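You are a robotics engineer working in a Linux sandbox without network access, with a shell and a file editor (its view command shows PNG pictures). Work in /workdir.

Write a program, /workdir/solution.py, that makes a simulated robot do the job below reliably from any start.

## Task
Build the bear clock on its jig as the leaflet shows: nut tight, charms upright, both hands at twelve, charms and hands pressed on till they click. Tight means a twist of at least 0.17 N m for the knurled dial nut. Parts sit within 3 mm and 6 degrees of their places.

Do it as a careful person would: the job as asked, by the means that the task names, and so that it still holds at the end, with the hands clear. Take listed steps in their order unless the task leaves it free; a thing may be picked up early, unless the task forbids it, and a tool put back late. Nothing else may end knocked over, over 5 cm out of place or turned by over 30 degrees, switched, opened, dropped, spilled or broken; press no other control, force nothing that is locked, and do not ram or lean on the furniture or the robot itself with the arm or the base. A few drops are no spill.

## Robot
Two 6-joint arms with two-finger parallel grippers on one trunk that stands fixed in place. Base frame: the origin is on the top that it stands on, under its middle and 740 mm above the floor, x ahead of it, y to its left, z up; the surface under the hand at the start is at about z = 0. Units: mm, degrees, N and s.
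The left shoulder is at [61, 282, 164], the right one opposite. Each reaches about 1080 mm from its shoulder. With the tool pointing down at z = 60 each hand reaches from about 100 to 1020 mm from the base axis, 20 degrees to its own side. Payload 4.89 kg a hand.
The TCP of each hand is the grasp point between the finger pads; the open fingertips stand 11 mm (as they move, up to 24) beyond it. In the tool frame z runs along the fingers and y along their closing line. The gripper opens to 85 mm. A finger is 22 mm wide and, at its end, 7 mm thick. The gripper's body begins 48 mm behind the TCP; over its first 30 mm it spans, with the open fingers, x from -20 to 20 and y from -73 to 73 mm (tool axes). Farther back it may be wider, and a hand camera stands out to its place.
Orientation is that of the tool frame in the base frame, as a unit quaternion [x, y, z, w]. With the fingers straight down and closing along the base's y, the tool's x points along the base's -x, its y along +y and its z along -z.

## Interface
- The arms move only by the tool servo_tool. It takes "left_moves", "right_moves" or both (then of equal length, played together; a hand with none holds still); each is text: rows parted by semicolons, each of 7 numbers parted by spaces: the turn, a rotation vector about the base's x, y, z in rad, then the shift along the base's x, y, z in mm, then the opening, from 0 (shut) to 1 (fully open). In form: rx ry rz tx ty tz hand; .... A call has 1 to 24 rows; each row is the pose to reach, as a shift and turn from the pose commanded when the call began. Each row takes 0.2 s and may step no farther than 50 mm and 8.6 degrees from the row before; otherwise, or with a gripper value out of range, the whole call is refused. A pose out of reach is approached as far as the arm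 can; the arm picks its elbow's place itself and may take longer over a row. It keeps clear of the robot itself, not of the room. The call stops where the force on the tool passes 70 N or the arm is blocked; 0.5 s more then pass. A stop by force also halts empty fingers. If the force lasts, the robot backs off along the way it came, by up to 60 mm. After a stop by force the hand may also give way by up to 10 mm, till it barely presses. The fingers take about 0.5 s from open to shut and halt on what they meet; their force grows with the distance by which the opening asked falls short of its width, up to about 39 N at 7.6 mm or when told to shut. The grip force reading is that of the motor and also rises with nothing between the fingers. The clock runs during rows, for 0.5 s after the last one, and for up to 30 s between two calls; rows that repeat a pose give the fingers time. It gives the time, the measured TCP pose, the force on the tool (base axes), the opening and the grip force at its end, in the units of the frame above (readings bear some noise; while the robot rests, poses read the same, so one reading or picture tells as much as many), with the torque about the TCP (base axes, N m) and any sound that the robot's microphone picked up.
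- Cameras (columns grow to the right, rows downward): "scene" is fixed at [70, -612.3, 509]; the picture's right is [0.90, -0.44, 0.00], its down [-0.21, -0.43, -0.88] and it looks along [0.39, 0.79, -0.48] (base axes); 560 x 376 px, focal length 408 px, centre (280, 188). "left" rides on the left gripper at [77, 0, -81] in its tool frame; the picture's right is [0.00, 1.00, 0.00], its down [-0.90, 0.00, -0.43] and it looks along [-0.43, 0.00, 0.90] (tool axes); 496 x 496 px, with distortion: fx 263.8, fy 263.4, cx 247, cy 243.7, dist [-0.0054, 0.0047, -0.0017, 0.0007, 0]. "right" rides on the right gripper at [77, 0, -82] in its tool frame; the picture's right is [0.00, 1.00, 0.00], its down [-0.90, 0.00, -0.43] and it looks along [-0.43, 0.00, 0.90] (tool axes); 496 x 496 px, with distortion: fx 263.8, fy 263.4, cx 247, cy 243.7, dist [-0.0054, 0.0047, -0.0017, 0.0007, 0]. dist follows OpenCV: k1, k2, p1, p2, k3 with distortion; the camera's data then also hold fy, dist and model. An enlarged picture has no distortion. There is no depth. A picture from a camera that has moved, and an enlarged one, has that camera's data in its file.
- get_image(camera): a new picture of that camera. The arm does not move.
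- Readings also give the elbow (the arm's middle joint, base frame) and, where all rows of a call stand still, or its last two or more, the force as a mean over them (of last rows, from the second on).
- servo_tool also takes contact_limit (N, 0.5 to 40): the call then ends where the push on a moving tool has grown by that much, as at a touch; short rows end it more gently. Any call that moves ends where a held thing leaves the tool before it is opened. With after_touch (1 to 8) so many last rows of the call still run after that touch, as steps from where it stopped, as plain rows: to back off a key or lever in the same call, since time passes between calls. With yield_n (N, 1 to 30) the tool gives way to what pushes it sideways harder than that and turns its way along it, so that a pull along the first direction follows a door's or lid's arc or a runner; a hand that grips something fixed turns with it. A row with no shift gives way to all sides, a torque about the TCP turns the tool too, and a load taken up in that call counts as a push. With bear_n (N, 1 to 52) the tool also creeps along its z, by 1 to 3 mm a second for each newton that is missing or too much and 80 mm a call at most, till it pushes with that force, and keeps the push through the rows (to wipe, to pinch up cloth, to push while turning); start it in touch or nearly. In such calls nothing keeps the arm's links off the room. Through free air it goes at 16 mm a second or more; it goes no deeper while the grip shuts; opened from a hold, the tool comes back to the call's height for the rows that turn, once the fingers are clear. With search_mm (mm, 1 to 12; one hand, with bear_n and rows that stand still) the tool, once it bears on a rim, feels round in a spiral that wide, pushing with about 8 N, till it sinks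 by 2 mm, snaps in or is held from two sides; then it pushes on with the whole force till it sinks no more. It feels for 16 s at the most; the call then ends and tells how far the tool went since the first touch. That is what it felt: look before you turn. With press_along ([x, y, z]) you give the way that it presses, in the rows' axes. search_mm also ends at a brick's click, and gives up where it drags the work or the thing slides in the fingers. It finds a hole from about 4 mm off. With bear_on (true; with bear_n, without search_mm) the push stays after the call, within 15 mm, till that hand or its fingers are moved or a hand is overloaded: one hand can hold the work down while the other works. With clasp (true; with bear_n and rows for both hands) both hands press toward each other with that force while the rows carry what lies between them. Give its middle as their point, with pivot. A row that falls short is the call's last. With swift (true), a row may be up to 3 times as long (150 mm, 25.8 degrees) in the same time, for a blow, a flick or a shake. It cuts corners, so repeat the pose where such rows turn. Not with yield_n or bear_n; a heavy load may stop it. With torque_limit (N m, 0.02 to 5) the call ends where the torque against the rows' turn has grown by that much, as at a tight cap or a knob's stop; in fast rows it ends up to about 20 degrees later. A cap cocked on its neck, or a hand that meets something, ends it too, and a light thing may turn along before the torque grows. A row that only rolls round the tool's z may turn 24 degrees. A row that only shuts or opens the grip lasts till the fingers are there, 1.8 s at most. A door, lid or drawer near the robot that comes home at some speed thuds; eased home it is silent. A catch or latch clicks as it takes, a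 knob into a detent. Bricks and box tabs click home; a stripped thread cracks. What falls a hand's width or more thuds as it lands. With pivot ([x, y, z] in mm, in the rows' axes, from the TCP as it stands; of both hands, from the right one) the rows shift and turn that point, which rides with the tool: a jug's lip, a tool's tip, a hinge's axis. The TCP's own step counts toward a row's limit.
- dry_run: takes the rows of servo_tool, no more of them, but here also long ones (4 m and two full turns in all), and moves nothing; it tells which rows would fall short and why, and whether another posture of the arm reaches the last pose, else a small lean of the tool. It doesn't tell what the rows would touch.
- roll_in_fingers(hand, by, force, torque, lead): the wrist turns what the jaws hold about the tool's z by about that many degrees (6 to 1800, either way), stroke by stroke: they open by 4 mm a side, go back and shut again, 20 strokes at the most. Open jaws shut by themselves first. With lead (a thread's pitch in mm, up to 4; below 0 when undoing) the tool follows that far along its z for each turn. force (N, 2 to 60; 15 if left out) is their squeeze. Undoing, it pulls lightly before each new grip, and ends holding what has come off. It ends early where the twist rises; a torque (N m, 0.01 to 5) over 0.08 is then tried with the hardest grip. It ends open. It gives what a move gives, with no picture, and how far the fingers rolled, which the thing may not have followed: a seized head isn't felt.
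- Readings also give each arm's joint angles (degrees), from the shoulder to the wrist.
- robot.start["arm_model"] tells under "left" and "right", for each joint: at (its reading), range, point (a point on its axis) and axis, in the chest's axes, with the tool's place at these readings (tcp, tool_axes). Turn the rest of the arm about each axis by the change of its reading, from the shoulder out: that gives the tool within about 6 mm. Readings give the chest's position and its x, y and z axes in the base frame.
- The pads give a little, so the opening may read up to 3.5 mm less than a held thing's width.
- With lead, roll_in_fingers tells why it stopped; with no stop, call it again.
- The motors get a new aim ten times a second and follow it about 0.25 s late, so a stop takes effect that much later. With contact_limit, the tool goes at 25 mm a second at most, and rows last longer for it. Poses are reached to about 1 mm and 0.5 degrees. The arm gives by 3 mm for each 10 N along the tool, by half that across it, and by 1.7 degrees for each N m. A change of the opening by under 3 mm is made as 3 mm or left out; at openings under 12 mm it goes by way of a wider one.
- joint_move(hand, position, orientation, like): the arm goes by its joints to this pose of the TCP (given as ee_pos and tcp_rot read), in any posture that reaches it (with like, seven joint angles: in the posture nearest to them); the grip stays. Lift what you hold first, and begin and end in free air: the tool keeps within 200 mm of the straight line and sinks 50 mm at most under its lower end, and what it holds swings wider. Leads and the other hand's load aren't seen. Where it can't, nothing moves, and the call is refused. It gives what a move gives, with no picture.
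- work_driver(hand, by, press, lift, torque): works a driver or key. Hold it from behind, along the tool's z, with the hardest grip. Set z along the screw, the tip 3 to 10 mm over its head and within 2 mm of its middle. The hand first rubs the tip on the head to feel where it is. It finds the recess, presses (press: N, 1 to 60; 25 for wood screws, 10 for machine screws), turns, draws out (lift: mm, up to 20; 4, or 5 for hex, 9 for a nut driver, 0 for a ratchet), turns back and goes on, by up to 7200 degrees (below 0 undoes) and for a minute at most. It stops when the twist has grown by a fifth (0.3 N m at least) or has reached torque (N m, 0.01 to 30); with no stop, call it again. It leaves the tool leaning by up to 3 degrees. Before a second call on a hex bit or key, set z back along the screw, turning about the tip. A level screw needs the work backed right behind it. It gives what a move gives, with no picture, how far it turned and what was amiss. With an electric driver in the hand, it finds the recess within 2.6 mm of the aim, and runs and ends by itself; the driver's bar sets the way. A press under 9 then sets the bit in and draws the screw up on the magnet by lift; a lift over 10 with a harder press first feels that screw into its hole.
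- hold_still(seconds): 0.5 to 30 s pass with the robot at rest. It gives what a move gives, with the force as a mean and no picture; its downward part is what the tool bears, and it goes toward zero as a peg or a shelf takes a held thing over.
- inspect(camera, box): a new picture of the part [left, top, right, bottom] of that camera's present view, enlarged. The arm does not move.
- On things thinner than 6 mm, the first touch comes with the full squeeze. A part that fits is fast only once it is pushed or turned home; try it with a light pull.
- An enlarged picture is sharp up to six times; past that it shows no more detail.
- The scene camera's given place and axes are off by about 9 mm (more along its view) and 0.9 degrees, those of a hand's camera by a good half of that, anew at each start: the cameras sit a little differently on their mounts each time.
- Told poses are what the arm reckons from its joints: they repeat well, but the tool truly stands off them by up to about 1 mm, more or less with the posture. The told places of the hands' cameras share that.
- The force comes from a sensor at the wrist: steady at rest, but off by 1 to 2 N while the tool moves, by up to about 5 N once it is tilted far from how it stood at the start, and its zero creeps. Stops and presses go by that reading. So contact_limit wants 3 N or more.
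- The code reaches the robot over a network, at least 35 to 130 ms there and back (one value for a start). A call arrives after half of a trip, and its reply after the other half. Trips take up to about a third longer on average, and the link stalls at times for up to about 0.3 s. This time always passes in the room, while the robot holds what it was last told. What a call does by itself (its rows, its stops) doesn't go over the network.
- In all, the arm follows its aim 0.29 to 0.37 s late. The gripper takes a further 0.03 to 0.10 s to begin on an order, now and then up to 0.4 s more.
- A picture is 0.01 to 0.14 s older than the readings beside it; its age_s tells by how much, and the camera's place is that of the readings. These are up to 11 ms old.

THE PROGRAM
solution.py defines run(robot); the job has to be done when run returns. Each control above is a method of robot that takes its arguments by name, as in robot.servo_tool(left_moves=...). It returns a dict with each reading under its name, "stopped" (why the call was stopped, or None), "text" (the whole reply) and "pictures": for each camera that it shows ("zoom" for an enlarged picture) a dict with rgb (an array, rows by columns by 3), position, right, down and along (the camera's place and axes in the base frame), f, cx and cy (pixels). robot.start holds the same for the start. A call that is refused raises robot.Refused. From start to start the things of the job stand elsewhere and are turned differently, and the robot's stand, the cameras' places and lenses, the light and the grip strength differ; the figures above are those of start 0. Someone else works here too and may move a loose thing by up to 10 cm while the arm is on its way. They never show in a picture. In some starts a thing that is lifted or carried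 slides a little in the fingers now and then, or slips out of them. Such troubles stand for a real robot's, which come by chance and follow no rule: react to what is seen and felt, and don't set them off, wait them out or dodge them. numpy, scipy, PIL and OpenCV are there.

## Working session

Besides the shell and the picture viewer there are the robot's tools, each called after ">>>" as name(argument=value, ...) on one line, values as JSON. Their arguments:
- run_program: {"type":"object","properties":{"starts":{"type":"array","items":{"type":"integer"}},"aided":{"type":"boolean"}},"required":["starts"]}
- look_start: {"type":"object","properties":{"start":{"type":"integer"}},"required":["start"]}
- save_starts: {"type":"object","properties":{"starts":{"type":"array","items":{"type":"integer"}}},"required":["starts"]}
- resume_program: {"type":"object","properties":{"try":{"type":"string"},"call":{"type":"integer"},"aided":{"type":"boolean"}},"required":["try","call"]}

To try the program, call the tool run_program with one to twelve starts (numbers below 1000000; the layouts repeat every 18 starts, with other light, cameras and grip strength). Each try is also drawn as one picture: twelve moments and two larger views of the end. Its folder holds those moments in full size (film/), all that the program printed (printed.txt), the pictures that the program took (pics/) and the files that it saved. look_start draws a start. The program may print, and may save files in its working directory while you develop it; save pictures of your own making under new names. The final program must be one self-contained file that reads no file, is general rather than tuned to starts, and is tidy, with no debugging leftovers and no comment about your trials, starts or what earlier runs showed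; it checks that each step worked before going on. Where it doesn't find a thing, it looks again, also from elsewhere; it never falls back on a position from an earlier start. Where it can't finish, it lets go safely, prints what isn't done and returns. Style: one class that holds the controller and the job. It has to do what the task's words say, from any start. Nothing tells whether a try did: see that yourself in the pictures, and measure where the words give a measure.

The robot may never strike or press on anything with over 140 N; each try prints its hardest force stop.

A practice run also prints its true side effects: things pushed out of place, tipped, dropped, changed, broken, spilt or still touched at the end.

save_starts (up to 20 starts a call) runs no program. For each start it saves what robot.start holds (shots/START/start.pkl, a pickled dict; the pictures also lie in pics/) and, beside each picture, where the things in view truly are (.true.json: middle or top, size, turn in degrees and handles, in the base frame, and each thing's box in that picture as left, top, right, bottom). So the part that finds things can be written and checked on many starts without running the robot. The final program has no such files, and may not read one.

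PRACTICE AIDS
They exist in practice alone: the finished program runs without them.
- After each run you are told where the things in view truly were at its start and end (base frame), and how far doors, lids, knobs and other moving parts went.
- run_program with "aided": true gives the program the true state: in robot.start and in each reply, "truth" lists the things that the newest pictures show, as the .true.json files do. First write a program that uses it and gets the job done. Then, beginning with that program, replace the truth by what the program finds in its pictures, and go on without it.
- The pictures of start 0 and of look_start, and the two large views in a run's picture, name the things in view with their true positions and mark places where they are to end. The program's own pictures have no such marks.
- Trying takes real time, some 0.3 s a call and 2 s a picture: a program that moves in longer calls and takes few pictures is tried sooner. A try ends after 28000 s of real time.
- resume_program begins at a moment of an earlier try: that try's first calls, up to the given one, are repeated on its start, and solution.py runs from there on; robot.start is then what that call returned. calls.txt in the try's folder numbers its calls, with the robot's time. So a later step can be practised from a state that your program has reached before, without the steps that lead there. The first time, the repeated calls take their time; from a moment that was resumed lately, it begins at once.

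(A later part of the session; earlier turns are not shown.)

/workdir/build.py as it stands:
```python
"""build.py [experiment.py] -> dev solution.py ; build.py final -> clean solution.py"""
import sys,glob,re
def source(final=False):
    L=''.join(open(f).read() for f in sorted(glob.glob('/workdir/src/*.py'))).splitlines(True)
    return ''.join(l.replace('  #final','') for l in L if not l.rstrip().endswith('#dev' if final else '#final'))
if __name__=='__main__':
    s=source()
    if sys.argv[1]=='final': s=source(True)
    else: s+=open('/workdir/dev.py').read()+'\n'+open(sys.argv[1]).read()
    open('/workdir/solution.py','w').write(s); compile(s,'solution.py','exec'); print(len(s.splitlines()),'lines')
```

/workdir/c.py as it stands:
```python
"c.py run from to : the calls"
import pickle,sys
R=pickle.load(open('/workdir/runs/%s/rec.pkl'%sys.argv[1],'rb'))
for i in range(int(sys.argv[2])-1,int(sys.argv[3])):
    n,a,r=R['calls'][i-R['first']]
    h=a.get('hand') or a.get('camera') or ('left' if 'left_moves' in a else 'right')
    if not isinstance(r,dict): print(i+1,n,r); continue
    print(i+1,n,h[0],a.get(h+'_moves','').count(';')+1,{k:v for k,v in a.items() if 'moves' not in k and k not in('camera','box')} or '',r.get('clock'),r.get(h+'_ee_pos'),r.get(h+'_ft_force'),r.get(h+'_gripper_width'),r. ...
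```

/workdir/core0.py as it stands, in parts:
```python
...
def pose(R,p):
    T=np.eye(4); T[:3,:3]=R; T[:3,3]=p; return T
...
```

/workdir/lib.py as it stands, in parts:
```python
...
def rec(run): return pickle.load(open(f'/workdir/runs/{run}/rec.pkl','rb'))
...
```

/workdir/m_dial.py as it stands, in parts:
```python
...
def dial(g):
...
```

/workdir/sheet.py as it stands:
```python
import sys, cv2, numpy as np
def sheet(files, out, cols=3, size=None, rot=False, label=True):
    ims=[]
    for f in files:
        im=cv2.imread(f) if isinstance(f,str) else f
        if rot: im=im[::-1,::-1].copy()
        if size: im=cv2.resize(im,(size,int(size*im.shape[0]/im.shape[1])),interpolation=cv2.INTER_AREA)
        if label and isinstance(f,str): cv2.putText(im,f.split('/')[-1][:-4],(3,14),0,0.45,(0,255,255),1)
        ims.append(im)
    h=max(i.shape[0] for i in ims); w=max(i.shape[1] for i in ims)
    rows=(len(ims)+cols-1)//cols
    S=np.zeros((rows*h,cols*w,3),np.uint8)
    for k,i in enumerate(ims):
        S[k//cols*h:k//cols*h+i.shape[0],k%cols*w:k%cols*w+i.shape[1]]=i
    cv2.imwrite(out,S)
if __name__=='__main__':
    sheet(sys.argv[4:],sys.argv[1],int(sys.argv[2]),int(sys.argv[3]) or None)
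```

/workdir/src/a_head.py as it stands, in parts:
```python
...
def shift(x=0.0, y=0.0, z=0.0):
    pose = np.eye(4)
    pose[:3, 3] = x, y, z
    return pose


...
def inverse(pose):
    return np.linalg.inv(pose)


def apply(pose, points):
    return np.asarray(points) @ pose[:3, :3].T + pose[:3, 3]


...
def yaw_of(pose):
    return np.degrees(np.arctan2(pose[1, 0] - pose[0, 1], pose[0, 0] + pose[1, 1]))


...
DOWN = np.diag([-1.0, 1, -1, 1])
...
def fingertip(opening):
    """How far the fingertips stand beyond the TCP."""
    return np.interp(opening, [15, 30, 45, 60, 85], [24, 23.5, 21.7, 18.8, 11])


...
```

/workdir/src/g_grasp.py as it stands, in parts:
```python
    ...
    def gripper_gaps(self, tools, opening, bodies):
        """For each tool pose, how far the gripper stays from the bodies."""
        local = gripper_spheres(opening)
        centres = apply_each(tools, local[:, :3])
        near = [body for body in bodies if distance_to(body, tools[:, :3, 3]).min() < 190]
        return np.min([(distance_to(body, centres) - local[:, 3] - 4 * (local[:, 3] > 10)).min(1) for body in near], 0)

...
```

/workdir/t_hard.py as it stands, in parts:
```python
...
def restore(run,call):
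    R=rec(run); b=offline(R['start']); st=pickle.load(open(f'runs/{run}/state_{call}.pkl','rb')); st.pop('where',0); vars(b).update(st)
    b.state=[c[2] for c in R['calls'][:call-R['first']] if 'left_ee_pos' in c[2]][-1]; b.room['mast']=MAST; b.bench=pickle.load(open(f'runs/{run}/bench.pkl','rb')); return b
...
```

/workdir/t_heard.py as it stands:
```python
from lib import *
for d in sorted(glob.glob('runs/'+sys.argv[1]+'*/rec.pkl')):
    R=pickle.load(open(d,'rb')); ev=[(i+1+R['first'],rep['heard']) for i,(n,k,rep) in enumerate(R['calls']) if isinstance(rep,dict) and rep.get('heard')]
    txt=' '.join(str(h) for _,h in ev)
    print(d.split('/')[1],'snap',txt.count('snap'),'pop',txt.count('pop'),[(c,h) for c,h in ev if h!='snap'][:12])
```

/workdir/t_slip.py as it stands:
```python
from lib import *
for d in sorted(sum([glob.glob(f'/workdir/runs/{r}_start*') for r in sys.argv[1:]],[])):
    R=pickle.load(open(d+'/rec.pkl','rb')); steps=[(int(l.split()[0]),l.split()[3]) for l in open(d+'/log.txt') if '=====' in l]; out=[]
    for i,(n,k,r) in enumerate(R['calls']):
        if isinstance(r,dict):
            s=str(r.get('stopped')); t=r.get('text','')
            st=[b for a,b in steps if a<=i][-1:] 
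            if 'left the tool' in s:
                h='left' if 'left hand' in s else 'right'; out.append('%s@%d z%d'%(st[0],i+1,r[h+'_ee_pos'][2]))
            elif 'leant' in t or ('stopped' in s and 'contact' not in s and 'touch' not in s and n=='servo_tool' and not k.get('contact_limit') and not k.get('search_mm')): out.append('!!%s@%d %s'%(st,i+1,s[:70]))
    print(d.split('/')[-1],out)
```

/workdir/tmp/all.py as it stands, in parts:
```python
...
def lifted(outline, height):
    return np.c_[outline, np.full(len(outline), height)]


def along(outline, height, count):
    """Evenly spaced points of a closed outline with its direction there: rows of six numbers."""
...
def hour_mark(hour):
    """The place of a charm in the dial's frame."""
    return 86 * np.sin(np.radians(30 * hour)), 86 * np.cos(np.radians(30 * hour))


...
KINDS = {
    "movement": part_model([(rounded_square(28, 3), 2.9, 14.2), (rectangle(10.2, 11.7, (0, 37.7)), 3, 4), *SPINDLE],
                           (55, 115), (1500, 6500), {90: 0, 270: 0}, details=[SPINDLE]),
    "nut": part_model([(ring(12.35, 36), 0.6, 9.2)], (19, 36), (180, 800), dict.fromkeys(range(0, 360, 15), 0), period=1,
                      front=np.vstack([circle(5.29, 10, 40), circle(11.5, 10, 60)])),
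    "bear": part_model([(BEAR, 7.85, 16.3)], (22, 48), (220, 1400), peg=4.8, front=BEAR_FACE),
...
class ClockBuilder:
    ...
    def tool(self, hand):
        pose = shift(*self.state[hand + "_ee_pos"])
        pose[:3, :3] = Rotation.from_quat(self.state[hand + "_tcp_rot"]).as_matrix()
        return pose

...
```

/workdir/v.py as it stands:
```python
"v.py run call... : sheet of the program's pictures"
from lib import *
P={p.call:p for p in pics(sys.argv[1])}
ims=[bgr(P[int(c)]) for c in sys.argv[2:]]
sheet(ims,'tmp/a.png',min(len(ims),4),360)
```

```bash
cd /workdir && for f in runs/03[01]_start*/log.txt runs/043_start*/log.txt; do grep -E "=====|pushed|SEARCHED|PRESS ON|seated" $f | awk -v f=$f '/=====/{k=$4} /pushed 22/{p=$0; ns=($0 !~ /snap/); if(ns){n=4; printf "\n%s %s ", substr(f,6,12),k}} n>0{n--; s=$0; sub(/^ *[0-9]+ +[0-9.]+ /,"",s); gsub(/ +/," ",s); if(s~/=====/){n=0} else printf "%s | ", substr(s,1,52)}' ; done | cut -c1-230; echo; cat runs/03[01]_start*/log.txt runs/043_start*/log.txt | grep -c "pushed 22"
```

```text
030_start56/ bear pushed 22 [ 0.05 -0.1 5.58] [] False | pushed 22 [-0.21 -0.13 -0.39] ['snap'] False | seated bear 0.89 (0.0 -0.0 0.4 yaw -0.4 tilt 0.0) | 
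030_start56/ heart pushed 22 [0.08 0.05 1.04] [] False | pushed 32 [-0.02 -0.05 -0.66] ['snap'] False | seated heart 0.79 (0.0 0.1 -0.0 yaw 1.5 tilt 0.0) | 
030_start58/ heart pushed 22 [0.43 0.31 6.2 ] [] False | pushed 22 [ 0.37 -0.62 -0.47] ['snap'] False | seated heart 0.85 (0.1 0.1 0.1 yaw 0.1 tilt 0.0) | 
030_start63/ bear pushed 22 [-0.19 0.4 6.3 ] [] False | pushed 22 [-0.07 -0.22 0.27] ['snap'] False | seated bear 0.77 (-0.0 -0.1 -0.2 yaw -1.0 tilt 0.0) | 
030_start63/ star pushed 22 [-0.12 -0.2 5.66] [] False | 
030_start63/ star pushed 22 [-0.01 0.17 5.31] [] False | SEARCHED [ 0.29 -0.13 -0.79] ['snap'] | seated star 0.8 (-0.1 0.1 0.1 yaw 0.4 tilt 0.0) | 
030_start63/ star pushed 22 [-0.09 -0.77 4.96] [] False | 
030_start63/ star pushed 22 [-0.67 -0.24 5.14] [] False | SEARCHED [-0.37 -0.74 -0.96] ['snap'] | seated star 0.75 (0.1 0.0 0.3 yaw 0.3 tilt 0.0) | 
030_start63/ minute pushed 22 [0.45 0.09 6.17] [] False | pushed 22 [ 0.22 -0.03 -0.4 ] ['snap'] gripper_width | seated minute hand 0.75 (0.1 0.0 -0.0 yaw -0.0 tilt  | 
030_start64/ heart pushed 22 [-0.24 -0.62 3.76] [] False | pushed 32 [-0.14 -0.32 -1.24] ['snap'] ripper_width: | seated heart 0.81 (0.1 0.1 0.0 yaw -1.7 tilt 0.0) | 
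030_start65/ bear pushed 22 [ 0.73 -0.27 6.17] [] False | pushed 22 [-0.02 0.34 0.77] ['snap'] False | seated bear 0.86 (0.0 -0.1 0.3 yaw 0.5 tilt 0.0) | 
030_start65/ heart pushed 22 [0.46 0.29 5.23] [] False | pushed 22 [-0.06 0.33 0.2 ] ['snap'] False | seated heart 0.92 (-0.1 0.1 0.1 yaw -0.6 tilt 0.0) | 
030_start65/ star pushed 22 [-0.08 -0.19 5.85] [] False | pushed 22 [-0.51 -0.68 2.74] ['snap'] False | seated star 0.87 (-0.0 -0.0 0.3 yaw -0.2 tilt 0.0) | 
030_start65/ minute pushed 22 [0.8 0.52 6.39] [] False | 
030_start65/ minute pushed 22 [-0.12 -0.37 5.77] [] False | SEARCHED [ 0.48 -0.27 -0.53] [] | pushed 32 [ 0.78 0.23 -1.23] [] 0.0] | seated minute hand 0.67 (-0.1 -0.1 1.5 yaw -3.3 tilt | 
030_start67/ hour pushed 22 [-0.19 0.56 9.35] [] False | 
030_start67/ hour pushed 22 [0.37 0.48 9.04] [] False | SEARCHED [ 0.07 -0.12 0.24] ['snap'] | seated hour hand 0.82 (0.3 0.1 0.0 yaw 0.4 tilt 0.0) | 
030_start68/ heart pushed 22 [0.4 0.9 5.4] [] False | 
030_start68/ heart pushed 22 [-0.24 -0.33 4.87] [] False | SEARCHED [-1.44 -3.63 -0.73] [] | pushed 32 [-0.64 -1.73 -0.53] [] False | seated heart 0.85 (0.2 0.0 1.6 yaw -0.1 tilt 0.0) | 
030_start69/ star pushed 22 [ 0.01 -0.01 -1.76] [] .01] | pushed 32 [-0.09 -0.01 -2.26] ['snap'] ipper_width:  | seated star 0.82 (-0.0 0.0 1.5 yaw -0.3 tilt 0.0) | PRESS ON | 
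030_start70/ bear pushed 22 [ 0.06 -0.57 5.21] [] False | 
030_start70/ bear pushed 22 [ 0.05 -0.04 5.94] [] False | SEARCHED [0.45 0.16 0.34] [] | pushed 32 [0.65 0.16 0.34] [] False | seated bear 0.85 (-0.2 0.1 -0.3 yaw -0.4 tilt 0.0) | 
030_start70/ bear pushed 22 [0.24 0.23 6.26] [] False | pushed 22 [ 0.03 -0.06 0.31] ['snap'] False | seated bear 0.9 (-0.1 0.0 0.3 yaw -0.0 tilt 0.0) | 
030_start70/ hour pushed 22 [ 0.38 -0.01 2.4 ] [] False | pushed 32 [ 0.28 0.09 -2.2 ] ['snap'] ight_gripper_w | seated hour hand 0.85 (0.1 0.0 -0.1 yaw -1.3 tilt 0. | 
030_start70/ minute pushed 22 [0.07 0.18 6.98] [] False | pushed 22 [0.41 0.02 0.27] ['snap'] False | seated minute hand 0.89 (0.1 0.1 -0.0 yaw -0.2 tilt  | 
030_start71/ bear pushed 22 [0.22 1.14 5.89] [] False | pushed 22 [0.15 0.2 4.76] ['snap'] False | seated bear 0.82 (0.0 0.0 0.2 yaw -0.5 tilt 0.0) | 
031_start58/ minute pushed 22 [-0.33 -0.43 6.64] [] False | pushed 22 [-0.36 -0.67 -0.16] ['snap'] False | seated minute hand 0.73 (0.2 -0.1 0.0 yaw -0.1 tilt  | 
031_start61/ heart pushed 22 [-0.03 0.49 6.11] [] False | pushed 22 [ 0.53 0.22 -0.21] ['snap'] False | seated heart 0.88 (0.0 0.1 -0.0 yaw 0.3 tilt 0.0) | 
031_start61/ star pushed 22 [-0.12 0.65 4.49] [] False | pushed 32 [-0.22 1.55 -2.31] [] 11, 0.0] | seated star 0.91 (0.1 -0.0 1.8 yaw 1.2 tilt 0.0) | PRESS ON | 
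031_start61/ star pushed 22 [0.5 0.16 5.47] [] False | pushed 22 [ 0.45 -0.17 -0.5 ] ['snap'] False | seated star 0.91 (-0.1 0.0 0.5 yaw 0.6 tilt 0.0) | 
031_start61/ star pushed 22 [0.84 0.35 3.56] [] False | pushed 32 [ 0.24 0.95 -3.74] [] 17, 0.0] | seated star 0.93 (0.0 0.0 1.5 yaw 0.2 tilt 0.0) | PRESS ON | 
031_start61/ minute pushed 22 [ 0.39 1.02 -2.76] [] False | pushed 32 [ 0.09 0.02 -4.76] [] , -0.01] | seated minute hand 0.71 (0.1 -0.0 1.2 yaw -0.0 tilt  | PRESS ON | 
031_start62/ bear pushed 22 [0.11 0.25 7.26] [] False | pushed 22 [-0.11 -0.04 4.87] ['snap'] False | seated bear 0.82 (0.0 0.1 0.2 yaw 0.1 tilt 0.0) | 
031_start62/ bear pushed 22 [ 0.07 -0.1 -1.03] [] False | pushed 32 [ 0.07 -0.2 -1.03] [] False | seated bear 0.87 (0.0 0.3 1.3 yaw 38.1 tilt 0.0) | seated bear 0.8 (0.1 -0.0 1.6 yaw 39.7 tilt 0.0) | 
031_start62/ heart pushed 22 [ 0.49 -0.58 4.21] [] False | pushed 32 [ 0.49 0.72 -3.49] [] 07, 0.05] | seated heart 0.89 (0.0 0.0 1.3 yaw -6.4 tilt 0.0) | seated heart 0.88 (0.2 0.0 1.3 yaw -0.9 tilt 0.0) | 
031_start62/ minute pushed 22 [1.66 0.19 3.79] [] False | pushed 32 [-0.14 -0.01 -3.81] [] .02] | seated minute hand 0.69 (-0.2 -0.0 1.4 yaw 2.9 tilt  | PRESS ON | 
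031_start65/ bear pushed 22 [1.44 0.42 1.96] [] False | pushed 32 [ 0.34 -0.58 -0.44] [] False | seated bear 0.49 (0.1 0.1 4.1 yaw -1.3 tilt 0.0) | PRESS ON | 
031_start65/ bear pushed 22 [0.09 0.47 1.5 ] [] False | pushed 32 [-0.31 0.27 0.8 ] [] .02] | seated bear 0.91 (-0.2 -0.0 0.3 yaw 0.3 tilt 0.0) | 
031_start65/ heart pushed 22 [ 0.44 -0.05 6.29] [] False | pushed 22 [0.15 0.06 0.05] ['snap'] False | seated heart 0.96 (0.1 0.2 0.3 yaw -0.5 tilt 0.0) | 
031_start65/ star pushed 22 [-0.18 -0.19 5.82] [] False | pushed 22 [-0.27 -0.08 -0.27] ['snap'] _gripper_widt | seated star 0.89 (-0.0 0.0 0.2 yaw -0.6 tilt 0.0) | 
031_start65/ star pushed 22 [0.57 0.05 0.29] [] 1, 0.0] | pushed 32 [ 0.57 -0.05 0.19] [] , 0.0] | seated star 0.87 (-0.1 0.0 1.3 yaw 0.3 tilt 0.0) | PRESS ON | 
031_start65/ minute pushed 22 [ 0.95 -0.02 0.95] [] 0.01] | pushed 32 [ 0.55 -0.12 -2.45] [] .02] | seated minute hand 0.67 (0.2 -0.0 2.1 yaw 8.8 tilt 0 | seated minute hand 0.62 (0.2 -0.0 2.3 yaw -0.1 tilt  | 
031_start67/ minute pushed 22 [0.04 0.05 6.49] [] False | pushed 22 [-0.18 -0.3 0.3 ] ['snap'] ipper_width: 16 | seated minute hand 0.69 (0.1 -0.0 0.1 yaw -0.2 tilt  | 
031_start69/ bear pushed 22 [-0.47 0.54 4.06] [] False | pushed 32 [-0.87 0.24 -1.84] ['snap'] ipper_width: 3 | seated bear 0.84 (-0.1 0.0 1.8 yaw -0.3 tilt 0.0) | PRESS ON | 
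031_start69/ star pushed 22 [0.14 0.09 5.12] [] False | 
031_start69/ star pushed 22 [-0.21 0.15 5.29] [] False | SEARCHED [-0.01 2.05 0.69] [] | pushed 32 [0.19 1.85 0.69] [] False | seated star 0.8 (-0.2 -0.0 1.5 yaw -1.0 tilt 0.0) | 
031_start71/ star pushed 22 [ 0.71 -0.24 5.93] [] False | 
031_start71/ star pushed 22 [-0.21 -0.32 5.22] [] False | SEARCHED [-0.71 0.08 -1.08] ['snap'] | seated star 0.77 (-0.1 -0.1 0.3 yaw -0.3 tilt 0.0) | 
031_start71/ star pushed 22 [ 0.39 -0.09 5.05] [] False | pushed 22 [ 0.25 -0.09 -0.37] ['snap'] False | seated star 0.83 (0.0 -0.0 0.2 yaw 1.0 tilt 0.0) | 
031_start71/ star pushed 22 [-0.23 0.1 0.74] [] .02] | pushed 32 [-0.13 -0. 0.54] ['snap'] ripper_width: 29 | seated star 0.86 (-0.3 -0.0 1.4 yaw 0.4 tilt 0.0) | PRESS ON | 
031_start71/ star pushed 22 [ 0.53 -0.16 4.89] [] False | pushed 22 [ 0.38 -0.81 -0.8 ] ['snap'] gripper_width | seated star 0.88 (0.1 -0.1 0.3 yaw 0.4 tilt 0.0) | 
031_start72/ bear pushed 22 [ 0.92 -0.01 6.51] [] False | 
031_start72/ bear pushed 22 [0.4 0.43 6.24] [] False | SEARCHED [-0.1 0.43 -0.06] ['snap'] | seated bear 0.81 (0.0 -0.1 0.2 yaw 0.5 tilt 0.0) | 
031_start72/ bear pushed 22 [0.36 0.06 5.19] [] False | pushed 22 [-0.01 -0.07 -0.42] ['snap'] False | seated bear 0.79 (0.0 -0.2 0.4 yaw 0.1 tilt 0.0) | 
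031_start73/ hour pushed 22 [ 0.36 -0.04 4.38] [] False | pushed 32 [ 0.06 -0.04 -2.72] ['snap'] t_gripper_wid | seated hour hand 0.85 (0.0 -0.0 -0.3 yaw -0.9 tilt 0 | 
031_start73/ minute pushed 22 [ 1.61 -0.46 5.51] [] False | 
031_start73/ minute pushed 22 [0.73 0.19 4.97] [] False | SEARCHED [0.53 0.79 1.47] [] | pushed 32 [ 0.43 0.59 -1.93] [] False | seated minute hand 0.68 (0.1 -0.0 1.3 yaw -3.0 tilt  | 
031_start77/ bear pushed 22 [0.13 0.15 6.39] [] False | pushed 22 [0.16 0.03 0.33] ['snap'] ipper_width: 25. | seated bear 0.79 (-0.0 0.0 0.1 yaw -1.2 tilt 0.0) | 
031_start77/ heart pushed 22 [0.42 0.62 4.66] [] False | pushed 22 [ 0.13 -0.13 -0.3 ] ['snap'] ipper_width:  | seated heart 0.85 (-0.0 -0.0 -0.2 yaw -0.1 tilt 0.0) | 
031_start78/ heart pushed 22 [0.74 0.42 4.37] [] False | pushed 32 [0.44 0.52 1.67] [] False | seated heart 0.9 (-0.2 0.2 1.4 yaw 1.7 tilt 0.0) | PRESS ON | 
031_start78/ minute pushed 22 [-0.58 0.5 6.82] [] False | 
031_start78/ minute pushed 22 [-2.03 1.42 2.3 ] [] False | pushed 32 [-2.33 1.42 2.1 ] [] False | seated minute hand 0.4 False | 
043_start110 heart pushed 22 [ 1.15 -0.76 4.19] [] True | pushed 32 [-0.05 -0.16 1.59] [] True | seated heart 0.49 (0.3 -0.2 2.6 yaw 5.8 tilt 0.0) | seated heart 0.9 (-0.1 0.2 1.9 yaw 0.1 tilt 0.0) | 
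043_start111 bear pushed 22 [ 0.83 -0.3 6.12] [] True | pushed 22 [ 0.37 -0.16 0.01] ['snap'] True | seated bear 0.73 (0.0 -0.0 0.2 yaw -0.5 tilt 0.0) | 
043_start111 heart pushed 22 [ 0.73 -0.48 1.08] [] True | pushed 32 [ 0.53 -0.28 0.18] ['snap'] True | seated heart 0.83 (0.0 0.1 0.2 yaw -0.8 tilt 0.0) | 
043_start111 heart pushed 22 [3.23 0.49 0.77] [] True | pushed 32 [3.33 0.59 0.67] [] True | seated heart 0.92 (0.0 0.1 1.4 yaw 1.9 tilt 0.0) | PRESS ON | 
043_start111 star pushed 22 [ 0.26 -0.6 5.4 ] [] True | 
043_start111 star pushed 22 [-0.24 -0.34 5.37] [] True | SEARCHED [-1.54 -0.04 0.87] [] | pushed 32 [-1.44 -0.04 0.87] [] True | seated star 0.83 (0.2 0.0 1.5 yaw 1.1 tilt 0.0) | 
043_start111 star pushed 22 [-0.02 -0.2 5.98] [] True | pushed 22 [-0.31 0.27 0.11] ['snap'] True | seated star 0.75 (0.1 -0.1 0.3 yaw 0.2 tilt 0.0) | 
043_start112 star pushed 22 [0.71 0.44 5.38] [] True | pushed 22 [-0.17 0.07 -0.78] ['snap'] True | seated star 0.79 (-0.1 -0.0 0.4 yaw 0.1 tilt 0.0) | 
043_start112 star pushed 22 [-0.21 -0.45 -2.96] [] False | pushed 32 [-0.21 -0.45 -3.06] [] False | seated star 0.83 (0.1 0.2 -0.2 yaw 0.3 tilt 0.0) | 
043_start115 bear pushed 22 [-0.45 0.43 -1.83] [] True | pushed 32 [-0.35 0.53 -1.93] [] True | seated bear 0.87 (-0.1 0.2 1.7 yaw 22.2 tilt 0.0) | seated bear 0.84 (-0.3 0.3 1.8 yaw 27.0 tilt 0.0) | 
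043_start115 star pushed 22 [0.39 0.35 4.55] [] True | 
043_start115 star pushed 22 [-0.04 0.37 5.18] [] True | SEARCHED [ 0.66 -2.23 -0.92] ['snap'] | seated star 0.84 (0.1 -0.1 -0.0 yaw -1.5 tilt 0.0) | 
043_start115 star pushed 22 [-0.05 0.18 2.2 ] [] True | pushed 32 [ 0.05 -0.32 -3. ] [] True | seated star 0.9 (0.2 -0.3 1.2 yaw 0.9 tilt 0.0) | PRESS ON | 
043_start116 heart pushed 22 [ 0.6 -0.32 5.5 ] [] True | pushed 22 [ 0.34 -0.67 -0.97] ['snap'] True | seated heart 0.91 (-0.0 0.1 -0.4 yaw -0.8 tilt 0.0) | 
043_start116 star pushed 22 [ 0.27 -1.09 4.92] [] True | 
043_start116 star pushed 22 [-0.39 -0.17 4.98] [] True | SEARCHED [-0.69 -0.37 -1.02] ['snap'] | seated star 0.82 (0.1 -0.2 0.4 yaw -0.3 tilt 0.0) | PRESS ON | 
043_start117 star pushed 22 [ 0.04 -0.28 4.49] [] True | pushed 32 [ 0.04 -0.58 -1.31] ['snap'] False | seated star 0.83 (0.2 -0.1 0.0 yaw -0.7 tilt 0.0) | 
043_start118 bear pushed 22 [-0.11 0.27 4.97] [] True | 
043_start118 bear pushed 22 [0.12 0.56 1.23] [] True | pushed 32 [-0.38 0.36 0.73] [] False | seated bear 0.89 (-0.1 -0.1 1.8 yaw 0.3 tilt 0.0) | PRESS ON | 
043_start120 star pushed 22 [-0.1 -0.48 4.9 ] [] True | 
043_start120 star pushed 22 [ 0.74 -0.06 6.05] [] True | SEARCHED [-1.56 -0.46 -1.15] ['snap'] | seated star 0.85 (-0.0 -0.0 0.3 yaw -0.1 tilt 0.0) | 
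043_start121 star pushed 22 [ 0.16 -0.37 4.85] [] True | 
043_start121 star pushed 22 [-0.1 -0.16 4.76] [] True | SEARCHED [ 1.7 -3.86 -0.74] ['snap'] | seated star 0.8 (0.1 -0.1 0.1 yaw 2.0 tilt 0.0) | 
043_start122 star pushed 22 [-0.12 -0.46 5.8 ] [] True | pushed 22 [ 0.16 0.19 -0.09] ['snap'] True | seated star 0.86 (-0.1 -0.1 0.2 yaw -0.8 tilt 0.0) | 
043_start122 star pushed 22 [0.63 0.08 4.91] [] True | 
043_start122 star pushed 22 [0.5 0.14 5.55] [] True | SEARCHED [-0.3 -1.86 1.65] [] | pushed 32 [ 0.1 -0.86 0.05] ['snap'] False | seated star 0.73 (0.0 -0.0 0.1 yaw 0.2 tilt 0.0) | 
043_start124 heart pushed 22 [-0.19 -0.21 4.41] [] True | pushed 32 [-0.59 -0.61 -1.79] [] True | seated heart 0.4 False | 
043_start124 heart pushed 22 [-0.43 -0.23 5.91] [] True | 
043_start124 heart pushed 22 [-0.83 0.2 8.96] [] True | SEARCHED [ 0.77 -1.7 8.66] [] | 
043_start124 heart pushed 22 [ 0.28 0.25 -9.43] [] False | pushed 32 [ 0.28 -0.35 -11.23] [] False | seated heart 0.4 False | 
043_start124 heart pushed 22 [-0.16 -0.05 -9.3 ] [] False | pushed 32 [ -0.26 -0.15 -10.8 ] [] False | seated heart 0.4 False | 
043_start124 heart pushed 22 [-0.34 0.08 -9.6 ] [] False | pushed 32 [ -0.24 -0.02 -10.7 ] [] False | seated heart 0.4 False | 
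043_start125 bear pushed 22 [-0.6 -0.04 6.83] [] True | 
043_start125 bear pushed 22 [ 0.38 -0.05 6.5 ] [] True | SEARCHED [-0.42 0.05 0.5 ] ['snap'] | seated bear 0.81 (0.0 0.1 0.3 yaw -0.5 tilt 0.0) | 
043_start125 heart pushed 22 [ 0.27 -0.19 5.67] [] True | pushed 22 [0.26 0.3 0.13] ['snap'] True | seated heart 0.84 (0.1 0.0 0.4 yaw 1.8 tilt 0.0) | 

490
```

```bash
cd /workdir && export OMP_NUM_THREADS=1; python3 t_heard.py 043 2>&1 | cut -c1-200; python3 t_slip.py 043 2>&1 | cut -c1-200 | head -20; grep -hE "MOVE FAILED|no route|NO GRIP|NUDGE|RETRY|PUT BACK|DRY" runs/043_start*/log.txt | cut -c1-140 | head -20
```

```text
043_start110 snap 14 pop 0 []
043_start111 snap 14 pop 0 []
043_start112 snap 14 pop 0 []
043_start115 snap 14 pop 0 []
043_start116 snap 14 pop 1 [(645, 'pop')]
043_start117 snap 14 pop 0 []
043_start118 snap 14 pop 0 []
043_start120 snap 14 pop 0 []
043_start121 snap 14 pop 0 []
043_start122 snap 14 pop 0 []
043_start124 snap 5 pop 1 [(655, 'pop')]
043_start125 snap 14 pop 0 []
043_start110 []
043_start111 []
043_start112 []
043_start115 ['minute@947 z151']
043_start116 []
043_start117 ['hour@706 z134']
043_start118 []
043_start120 []
043_start121 []
043_start122 []
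043_start124 []
043_start125 []
 349  725.7 DRY right hand would fall short: row 1 (row 1: the arm would meet the robot's body; short by 12.0 mm and 0.0 degrees; no clear p
 353  735.5 DRY right hand would fall short: row 1 (row 1: the arm would meet the robot's body; short by 19.0 mm and 0.0 degrees; no clear p
 357  745.6 DRY right hand would fall short: row 1 (row 1: the arm would meet the robot's body; short by 11.0 mm and 0.0 degrees; no clear p
 457  828.0 no route left [-133.21   17.11   85.47   50.44   84.63    4.16]
 457  828.0 no route left [-133.02   13.82   56.01   30.71   85.58    5.41]
 476  870.8 no route left [-133.21   17.11   85.47   50.44   84.63    4.16]
 476  870.8 no route left [-133.02   13.82   56.01   30.71   85.58    5.41]
 643 1118.9 NO GRIP star (426.9 249.6 12.8 yaw 11.6 tilt 88.2)
 643 1118.9 NUDGE right (414.4 229.6 29.4 yaw -55.0 tilt 44.0) [35.36 35.36  0.  ]
```

```bash
cd /workdir && awk '$1>=615 && $1<=680' runs/043_start116/log.txt | grep -vE " (base|down) " | sed 's/  */ /g' | cut -c1-140; python3 c.py 043_start116 636 652 | cut -c1-200; grep -n "70 N\|passes\|force" runs/043_start115/calls.txt | head -5 | cut -c1-200
```

```text
 619 1096.7 standoff 0.68 (541.0 140.0 0.0 yaw 21.8 tilt 0.0) [0.02 0.05 0. ]
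 622 1100.9 shut 29.2 29.14
 626 1108.3 held 0.79 0.79 [0.3 0.31 0.26] [-0. 0. 0.21]
 633 1117.9 pushed 22 [ 0.27 -1.09 4.92] [] True
 637 1121.5 held 0.84 0.84 [ 0.26 -0.24 -0.25] [ 0. -0. -0.5]
 643 1130.3 pushed 22 [-0.39 -0.17 4.98] [] True
 644 1133.5 SEARCHED [-0.69 -0.37 -1.02] ['snap']
 649 1137.2 seated star 0.82 (0.1 -0.2 0.4 yaw -0.3 tilt 0.0)
 649 1137.2 PRESS ON
 652 1145.5 pushed 38 [0.81 0.27 1.01] ['snap', 'pop'] False
 657 1149.6 seated star 0.8 (0.1 -0.1 0.3 yaw -0.2 tilt 0.0)
 657 1149.6 PRESS ON
 660 1158.0 pushed 38 [0.36 0.46 0.45] ['snap', 'pop'] False
 665 1162.3 seated star 0.83 (0.0 -0.1 0.3 yaw -0.3 tilt 0.0)
 665 1162.3 ===== star at 11
 671 1171.4 examined star [538.97 37.08 10.24] 2 0.71 ('(538.2 35.4 -0.5 yaw 49.9 tilt 0.0)', np.float64(-0.5))
 671 1171.4 grip right True cost 3.52 dir 0 pitch 0.0 own 0.9
 676 1176.2 standoff 0.69 (538.0 35.1 0.0 yaw 49.7 tilt 0.0) [-0.22 -0.27 0. ]
 679 1180.2 shut 29.2 29.14
636 hold_still r 1 {'seconds': 0.5} 1121.5 [260.2, 432.7, 127.7] [0.2, 0.5, 0.9] 29.2  
637 inspect r 1  None None None None  
638 inspect r 1  None None None None  
639 servo_tool r 1  1122.6 [259.9, 433.0, 107.6] [0.2, 0.5, 1.6] 29.2  
640 servo_tool r 2  1123.6 [259.9, 433.0, 106.4] [0.5, 0.5, 1.4] 29.2  
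641 servo_tool r 2  1124.7 [260.0, 433.0, 106.3] [0.0, 0.5, 1.0] 29.2  
642 servo_tool r 2  1125.7 [260.0, 433.0, 107.0] [0.4, 0.3, 1.3] 29.2  
643 servo_tool r 21 {'contact_limit': 22} 1130.3 [259.4, 432.8, 101.3] [0.2, 0.5, 1.1] 29.2  stopped in row 20 (right hand): the force on the tool changed by as much as was asked; the
644 servo_tool r 2 {'bear_n': 22, 'search_mm': 3, 'press_along': [0, 0, -1]} 1133.5 [259.1, 432.6, 95.3] [0.5, 0.4, 3.0] 29.2 snap stopped in row 2 (right hand): it sank and bears again, or is held fr
645 servo_tool r 2  1134.8 [259.7, 432.8, 95.4] [2.0, 1.8, 1.6] 34.8 pop 
646 servo_tool r 4  1136.2 [259.1, 432.7, 135.5] [0.1, 0.1, 0.9] 35.2  
647 hold_still r 1 {'seconds': 0.5} 1137.2 [259.1, 432.7, 135.4] [0.8, 0.4, 0.6] 35.2  
648 inspect r 1  None None None None  
649 inspect r 1  None None None None  
650 servo_tool r 2  1138.8 [259.1, 432.7, 135.4] [0.5, 0.4, 0.7] 6.5  
651 servo_tool r 2  1139.8 [258.3, 434.2, 116.3] [0.4, 0.5, 1.4] 6.5  
652 servo_tool r 22 {'contact_limit': 38} 1145.5 [259.4, 434.0, 105.6] [-0.4, -2.2, 29.4] 1.5  
```

```bash
cd /workdir && python3 - <<'E'
from lib import *
R=rec('043_start115')
for i,c in enumerate(R['calls']):
    s=str(c[2].get('stopped'))
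    if s!='None' and 'changed by as much' not in s and 'sank' not in s and 'torque' not in s: print(i+1+R['first'],c[0],s[:200])
E
awk '$1>=915' runs/043_start115/log.txt | grep -vE " (base|down) " | sed 's/  */ /g' | cut -c1-140
```

```text
858 servo_tool stopped in row 12 (left hand): the force on the tool passed its limit at 70 N (the readings are from after the stop); the commanded pose is now the measured one
947 servo_tool stopped in row 3 (left hand): the held thing left the tool; the commanded pose is now the measured one
 917 1641.6 examined minute hand [501.04 334.84 11.65] 2 0.9 ('(521.4 350.8 1.8 yaw 132.5 tilt 0.0)', np.float64(1.8))
 917 1641.6 grip left True cost 3.63 dir -90 pitch 0.0 own 3.4
 922 1647.8 standoff 0.58 (521.7 351.1 0.0 yaw 132.4 tilt 0.0) [0.34 0.3 0. ]
 925 1652.5 shut 15.9 15.91
 929 1660.1 held 0.83 0.83 [ 0.86 0.72 -1.49] [-0. 0. -1.44]
 936 1668.4 pushed 7 [ 0.59 -0.41 4.46] [] True
 937 1674.3 SEARCHED [ 1.19 -0.01 -0.34] []
 943 1680.0 seated minute hand 0.77 (-0.1 -0.1 1.0 yaw -0.0 tilt 0.0)
 943 1680.0 PRESS ON
 946 1688.5 pushed 38 [0.31 0.82 0.38] ['snap'] True
 952 1693.7 seated minute hand 0.83 (-0.1 0.0 0.0 yaw -0.4 tilt 0.0)
```

```bash
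cd /workdir && grep -E "=====" runs/043_start116/log.txt | awk '{printf "%s:%s%s ",$1,$4,$6}'; echo; awk '$1>=425 && $1<=560' runs/043_start116/log.txt | grep -E "=====|pushed|seated|PRESS|TURN" | sed 's/  */ /g' | cut -c1-110; echo; awk '$1>=840 && $1<=875' runs/043_start115/log.txt | grep -vE " (base|down) " | sed 's/  */ /g' | cut -c1-140; python3 c.py 043_start115 852 862 | cut -c1-150; python3 v.py 043_start116 637 638 648 649 657 665
```

```text
56:movement 114:dial 175:nut 232:bear12 264:bear3 294:bear6 321:bear9 355:heart1 396:heart4 425:heart7 455:heart10 547:star2 577:star5 608:star8 665:star11 695:hour 736:minute 
 425 771.0 seated heart 0.87 (-0.0 0.2 0.3 yaw 0.3 tilt 0.0)
 425 771.0 ===== heart at 7
 450 814.6 pushed 22 [ 0.17 -0.27 0.1 ] ['snap'] True
 455 819.0 seated heart 0.84 (0.1 0.1 0.4 yaw -0.3 tilt 0.0)
 455 819.0 ===== heart at 10
 542 983.6 pushed 22 [0.39 0.04 0.31] ['snap'] True
 547 987.3 seated heart 0.84 (0.1 0.1 0.4 yaw 1.6 tilt 0.0)
 547 987.3 ===== star at 2

 843 1531.7 standoff 0.7 (458.0 421.1 1.4 yaw 41.0 tilt 31.6) [ 0.05 0.06 -0. ]
 846 1536.4 shut 29.9 29.14
 850 1544.4 held 0.81 0.81 [-0.35 0.66 0.19] [-0. -0. 0.99]
 857 1555.1 pushed 22 [-0.05 0.18 2.2 ] [] True
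 858 1557.9 pushed 32 [ 0.05 -0.32 -3. ] [] True
 863 1562.1 seated star 0.9 (0.2 -0.3 1.2 yaw 0.9 tilt 0.0)
 863 1562.1 PRESS ON
 866 1569.9 pushed 38 [-0.07 0.93 0.95] ['snap'] True
 871 1573.8 seated star 0.87 (0.1 -0.1 0.3 yaw 0.9 tilt 0.0)
 871 1573.8 ===== hour hand
852 servo_tool l 1  1545.9 [327.2, 753.9, 108.9] [-0.1, 0.4, -0.6] 29.9  
853 servo_tool l 2  1547.0 [326.4, 754.7, 108.9] [-0.6, 0.3, -0.4] 29.9  
854 servo_tool l 2  1548.2 [327.7, 754.6, 108.8] [-0.4, 0.8, -0.9] 29.9  
855 servo_tool l 2  1549.4 [327.1, 753.8, 108.8] [-0.3, 0.6, -0.3] 29.9  
856 servo_tool l 2  1550.6 [327.8, 754.5, 108.9] [-0.6, 0.0, -0.1] 29.9  
857 servo_tool l 21 {'contact_limit': 22} 1555.1 [327.1, 754.5, 100.7] [-0.5, 0.2, -0.4] 29.3  stopped in row 19 (left hand): the force on the tool ch
858 servo_tool l 17 {'contact_limit': 32} 1557.9 [327.2, 754.0, 95.5] [0.0, 0.7, 2.4] 29.3  stopped in row 12 (left hand): the force on the tool passe
859 servo_tool l 2  1559.4 [327.2, 753.9, 95.5] [-0.4, 0.3, -0.4] 35.1  
860 servo_tool l 4  1560.9 [327.3, 753.5, 135.5] [-0.9, 0.4, -0.7] 35.1  
861 hold_still r 1 {'seconds': 0.5} 1562.1 [-74.0, -253.8, 636.9] [0.2, 0.3, 0.9] 32.5  
862 inspect l 1  None None None None  
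```

View /workdir/tmp/a.png

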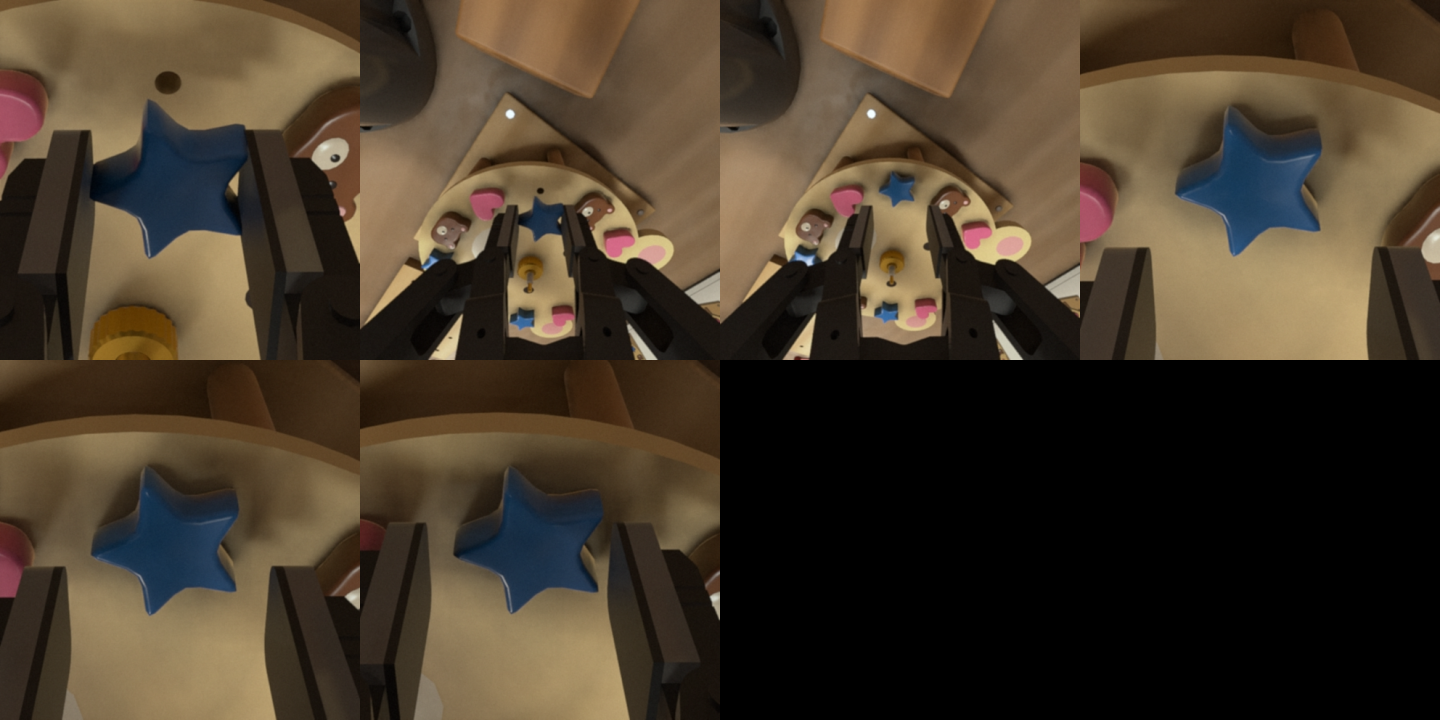

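```bash
cd /workdir && export OMP_NUM_THREADS=1; cat > t_gap.py <<'E'
from t_hard import *
import re
b=restore('043_start116',608); R=rec('043_start116')
for n in ('bear','heart','star'): print(n,np.linalg.norm(KINDS[n].layers[0][0],axis=1).max().round(1),end=' ')
print()
b.state=R['calls'][645-1-R['first']][2]; tool=b.tool('right')
print('gap at pop',[round(b.gripper_gaps(tool[None],w,b.room['mounted'])[0],1) for w in (29.2,33,35.2)])
for name,off in b.mounted[1:]:
    P=apply(b.dial@off,lifted(along(KINDS[name].layers[0][0],0,200)[:,:2],16)); L=apply(inverse(tool),P); m=np.abs(L[:,0])<11
    if m.any() and np.abs(L[m,1]).min()<40: print(name,'nearest |y|',np.abs(L[m,1]).min().round(1),'z',L[0,2].round(1),'tip',fingertip(35))
for kind,hour in (('star',8),('star',11)):
    seat=b.dial@shift(*hour_mark(hour),-7.5)
    G=[g for g in KINDS[kind].grips if g.pitch==0 and g.plain and g.cost<3]
    seen={}
    for g in G: seen.setdefault(round(yaw_of(g.pose@DOWN)),[]).append(round(b.gripper_gaps((seat@g.pose)[None],g.width+6,b.room['mounted'])[0],1))
    print(kind,hour,{k:float(v[0]) for k,v in seen.items() if 0<=k<180})
E
python3 t_gap.py 2>&1 | sed 's/np.float64//g' | cut -c1-300; grep -E "grip right" runs/043_start116/log.txt | awk '$1>605 && $1<620' | cut -c1-100
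```

```text
bear 19.3 heart 15.9 star 16.1 
gap at pop [(3.3), (1.4), (0.4)]
bear nearest |y| 32.1 z 15.8 tip 22.9
heart nearest |y| 27.2 z 15.3 tip 22.9
star 8 {0: -1.8, 18: 0.2, 36: 0.5, 54: 0.9, 72: 2.3, 90: 5.0, 108: 12.0, 126: 12.2, 144: 5.7, 162: -0.7}
star 11 {0: 5.2, 18: 11.5, 36: 11.9, 54: 4.9, 72: 0.3, 90: -1.6, 108: -1.2, 126: -2.2, 144: 0.2, 162: -0.2}
 614 1090.0 grip right True cost 3.15 dir 36 pitch 0.0 own 0.9
```

```bash
cd /workdir && export OMP_NUM_THREADS=1; (python3 t_heard.py 030; python3 t_heard.py 031; python3 t_heard.py 024) 2>&1 | grep -v "snap 14 pop 0 \[\]" | cut -c1-160; cat dev.py | head -90; cat e_job.py
```

```text
030_start58 snap 9 pop 0 []
030_start61 snap 7 pop 0 []
030_start62 snap 0 pop 0 []
030_start67 snap 15 pop 1 [(429, 'pop')]
030_start69 snap 14 pop 1 [(590, 'pop'), (647, 'thud')]
030_start71 snap 5 pop 0 []
031_start62 snap 15 pop 1 [(973, 'pop')]
031_start65 snap 15 pop 1 [(512, 'pop')]
031_start69 snap 14 pop 1 [(321, 'pop')]
031_start71 snap 16 pop 2 [(751, 'pop'), (903, 'pop')]
031_start73 snap 15 pop 1 [(745, 'pop')]
031_start78 snap 13 pop 0 []
024_start12 snap 0 pop 0 []
024_start17 snap 7 pop 0 []
024_start5 snap 9 pop 0 []
024_start6 snap 0 pop 0 []
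024_start7 snap 3 pop 0 []


# ---- development harness
import pickle as _pk, time as _tm, traceback as _tb, os as _os
np.set_printoptions(precision=2, suppress=True, linewidth=170)
class _Rec:
    def __init__(s, r):
        s.r = r; s.start = r.start; s.Refused = r.Refused; s.calls = []; s.n = s.first = 0; s.truth = r.start.get('truth')
    def __getattr__(s, name):
        def f(**k):
            s.n += 1
            try: rep = getattr(s.r, name)(**k)
            except s.Refused as e:
                s.calls.append((name, k, ('refused', str(e)))); raise
            lite = {a: b for a, b in rep.items() if a != 'pictures'}
            lite['pictures'] = {c: {a: (cv2.imencode('.png', np.asarray(b))[1] if a == 'rgb' else b) for a, b in p.items()} for c, p in (rep.get('pictures') or {}).items()}
            s.calls.append((name, k, lite)); return rep
        return f
def _note(self, *a):
    with open('log.txt', 'a') as f: print('%4d %6.1f' % (self.robot.n, self.state['clock']), *[round(float(x), 2) if isinstance(x, (float, np.floating)) else x for x in a], file=f)
def _keep(self, p, target):
    p.tint = self.tint[p.hand]; p.call = self.robot.n; p.target = target; p.tag = getattr(self, 'tag', '')
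    _PICS.append({k: v for k, v in vars(p).items() if k != 'rgb'})
def _snap(self, name):
    d = {k: v for k, v in vars(self).items() if k not in ('robot', 'state', 'overviews', 'bench', 'steps', 'follow')}; d['where'] = self.tool(self.active)[:3, 3]
    if not _os.path.exists('bench.pkl'): _pk.dump([Record(**{k: (v.astype(np.float16) if k == 'colours' else v) for k, v in vars(p).items() if k not in ('smooth', 'fields', 'rgb')}) for p in self.bench], open('bench.pkl', 'wb'))
    _pk.dump(d, open('state_%d.pkl' % self.robot.n, 'wb')); self.note('=====', name)
_PICS = []
FIRST_CALL = 0
ClockBuilder.note = _note; ClockBuilder.keep = _keep; ClockBuilder.snap = _snap
def _dump(r):
    st = {a: b for a, b in r.start.items()}
    _pk.dump(dict(start=st, calls=r.calls, pics=_PICS, first=r.first), open('rec.pkl', 'wb'))
def _show(T): return '(%.1f %.1f %.1f yaw %.1f tilt %.1f)' % (*T[:3, 3], yaw_of(T), tilt_of(T))
def run(robot):
    r = _Rec(robot); t = _tm.process_time()
    try: experiment(r)
    except Exception:
        print(_tb.format_exc()[-900:])
    finally:
        _dump(r); print('cpu %.0f s' % (_tm.process_time() - t))
def experiment(r):
    import glob
    now=r.start
    if now['clock']>0:
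        for f in sorted(glob.glob('/workdir/runs/*/log.txt'),reverse=True):
            hit=[l.split() for l in open(f) if '=====' in l and abs(float(l.split()[1])-now['clock'])<0.3]
            d=_os.path.dirname(f)
            if hit and (not RESUME or RESUME in d):
                st=_pk.load(open('%s/state_%s.pkl'%(d,hit[0][0]),'rb'))
                if np.abs(st.pop('where')-now[st['active']+'_ee_pos']).max()>1: continue
                r.start=dict(now,pictures=_pk.load(open(d+'/rec.pkl','rb'))['start']['pictures']); b=ClockBuilder(r)
                vars(b).update(st); b.bench=_pk.load(open(d+'/bench.pkl','rb')); r.n=r.first=int(hit[0][0]); print('from',d,hit[0]); break
        else:
            d='/workdir/runs/'+RESUME; hit=[l.split() for l in open(d+'/log.txt') if '=====' in l and float(l.split()[1])<now['clock']][-1]
            st=_pk.load(open('%s/state_%s.pkl'%(d,hit[0]),'rb')); st.pop('where')
            r.start=dict(now,pictures=_pk.load(open(d+'/rec.pkl','rb'))['start']['pictures']); b=ClockBuilder(r)
            vars(b).update(st); b.bench=_pk.load(open(d+'/bench.pkl','rb')); b.opening={h:min(85.,now[h+'_gripper_width']) for h in SIDE}; print('mid-step from',d,hit)
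            b.active=min(SIDE,key=lambda h:-np.abs(b.joints(h)-PARKED).max()); b.hints[' '.join(hit[3:]).split(' at')[0]]=[Record(place=b.jig[:3,3]+[0,0,85],votes=1)]
        b.at_rest=False; b.room['mast']=MAST
        if FLIP: b.nut_face=np.array([0,0,-1.])
        b.overviews={h:[np.full((64,64,3),np.exp([4.8+b.tint[h][0],4.8,4.8-b.tint[h][1]])-4,np.float32).repeat(40,0).repeat(40,1)] if h in b.tint else b.overviews[h] for h in SIDE}
    else: b=ClockBuilder(r); b.tag='survey'
    if UNTIL:
        every=list(b.steps()); b.steps=lambda: every[:UNTIL]
    if DROP: hook(b)
    b.build()
    print('done',len(b.done),'clock',b.state['clock'])
def hook(b):
    "practice only: lets go of a carried part at a random moment, to exercise the recovery"
    import random,collections
    rnd=random.Random(int(np.asarray(b.robot.start['pictures']['left']['rgb'],int).sum())); orig=b.follow; n=collections.Counter()
    def follow(hand,poses,**o):
        kind=b.tag.split(' at')[0]
        chance=b.holding(hand) and len(poses)>5 and not o and not n[b.tag]; n['c'+kind]+=chance
        if chance and rnd.random()<DROP.get(kind,DROP.get('*',0))*(n['cdial']**2 if kind=='dial' else 1):
            n[b.tag]+=1; orig(hand,poses[:rnd.randrange(len(poses)//2 if n['cdial']==1 and kind=='dial' else 2,len(poses))]); b.note('TEST DROP',b.tool(hand)[:3,3])
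            b.opening[hand]=min(85,b.width(hand)+14); orig(hand,[b.tool(hand)]*3); b.opening[hand]=0; orig(hand,[b.tool(hand)]*3)
            return 'dropped'
        return orig(hand,poses,**o)
    b.follow=follow
DROP=None; RESUME=None; UNTIL=0; FLIP=0
```

```bash
cd /workdir && (awk '$1>=310 && $1<=345' runs/031_start69/log.txt; echo; awk '$1>=582 && $1<=615' runs/030_start69/log.txt) | grep -E "=====|pushed|seated|PRESS|TURN|SEARCH" | sed 's/  */ /g' | cut -c1-100; python3 c.py 031_start69 319 323 | cut -c1-120; python3 c.py 030_start69 588 592 | cut -c1-120; cat t_heard.py
```

```text
 319 661.4 pushed 22 [-0.47 0.54 4.06] [] False
 320 665.8 pushed 32 [-0.87 0.24 -1.84] ['snap'] ipper_width: 32.4
 325 670.9 seated bear 0.84 (-0.1 0.0 1.8 yaw -0.3 tilt 0.0)
 325 670.9 PRESS ON
 328 678.8 pushed 38 [-0.02 0.61 0.1 ] ['snap', 'pop', 'snap'] ripper_width: 0.0
 333 682.5 seated bear 0.84 (-0.0 -0.0 0.4 yaw -0.3 tilt 0.0)
 333 682.5 ===== bear at 9
 588 1095.0 pushed 22 [ 0.01 -0.01 -1.76] [] .01]
 589 1098.1 pushed 32 [-0.09 -0.01 -2.26] ['snap'] ipper_width: 29.2
 594 1103.1 seated star 0.82 (-0.0 0.0 1.5 yaw -0.3 tilt 0.0)
 594 1103.1 PRESS ON
 597 1111.2 pushed 38 [-0.03 -0.01 -0.05] ['snap', 'pop', 'snap'] _gripper_width: 6.8
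 602 1115.2 seated star 0.83 (-0.0 0.0 0.4 yaw -0.3 tilt 0.0)
 602 1115.2 ===== hour hand
319 servo_tool r 22 {'contact_limit': 22} 661.4 [169.7, 311.6, 100.1] [0.1, 0.2, 1.2] 32.4  stopped in row 19 (right han
320 servo_tool r 18 {'contact_limit': 32} 665.8 [169.3, 311.3, 94.2] [-1.7, -6.2, 24.0] 32.4 snap 
321 servo_tool r 2  668.2 [169.1, 311.3, 95.2] [-0.2, 0.8, 0.3] 38.4 pop 
322 servo_tool r 4  669.8 [169.1, 311.2, 123.1] [-0.3, 0.6, 0.1] 38.4  
323 hold_still r 1 {'seconds': 0.5} 670.9 [169.2, 311.2, 123.0] [-0.3, 0.9, -0.1] 38.4  
588 servo_tool r 21 {'contact_limit': 22} 1095.0 [329.8, 355.2, 95.1] [1.4, -1.4, 16.4] 29.2  
589 servo_tool r 12 {'contact_limit': 32} 1098.1 [329.7, 355.2, 94.6] [-0.7, -7.4, 37.0] 29.2 snap 
590 servo_tool r 2  1100.4 [329.6, 355.0, 95.4] [0.7, 0.5, 1.1] 35.2 pop 
591 servo_tool r 4  1102.0 [329.1, 355.3, 114.8] [0.3, 0.3, 0.6] 35.2  
592 hold_still r 1 {'seconds': 0.5} 1103.1 [329.0, 355.3, 114.9] [0.5, 0.4, 0.6] 35.2  
from lib import *
for d in sorted(glob.glob('runs/'+sys.argv[1]+'*/rec.pkl')):
    R=pickle.load(open(d,'rb')); ev=[(i+1+R['first'],rep['heard']) for i,(n,k,rep) in enumerate(R['calls']) if isinstance(rep,dict) and rep.get('heard')]
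    txt=' '.join(str(h) for _,h in ev)
    print(d.split('/')[1],'snap',txt.count('snap'),'pop',txt.count('pop'),[(c,h) for c,h in ev if h!='snap'][:12])
```

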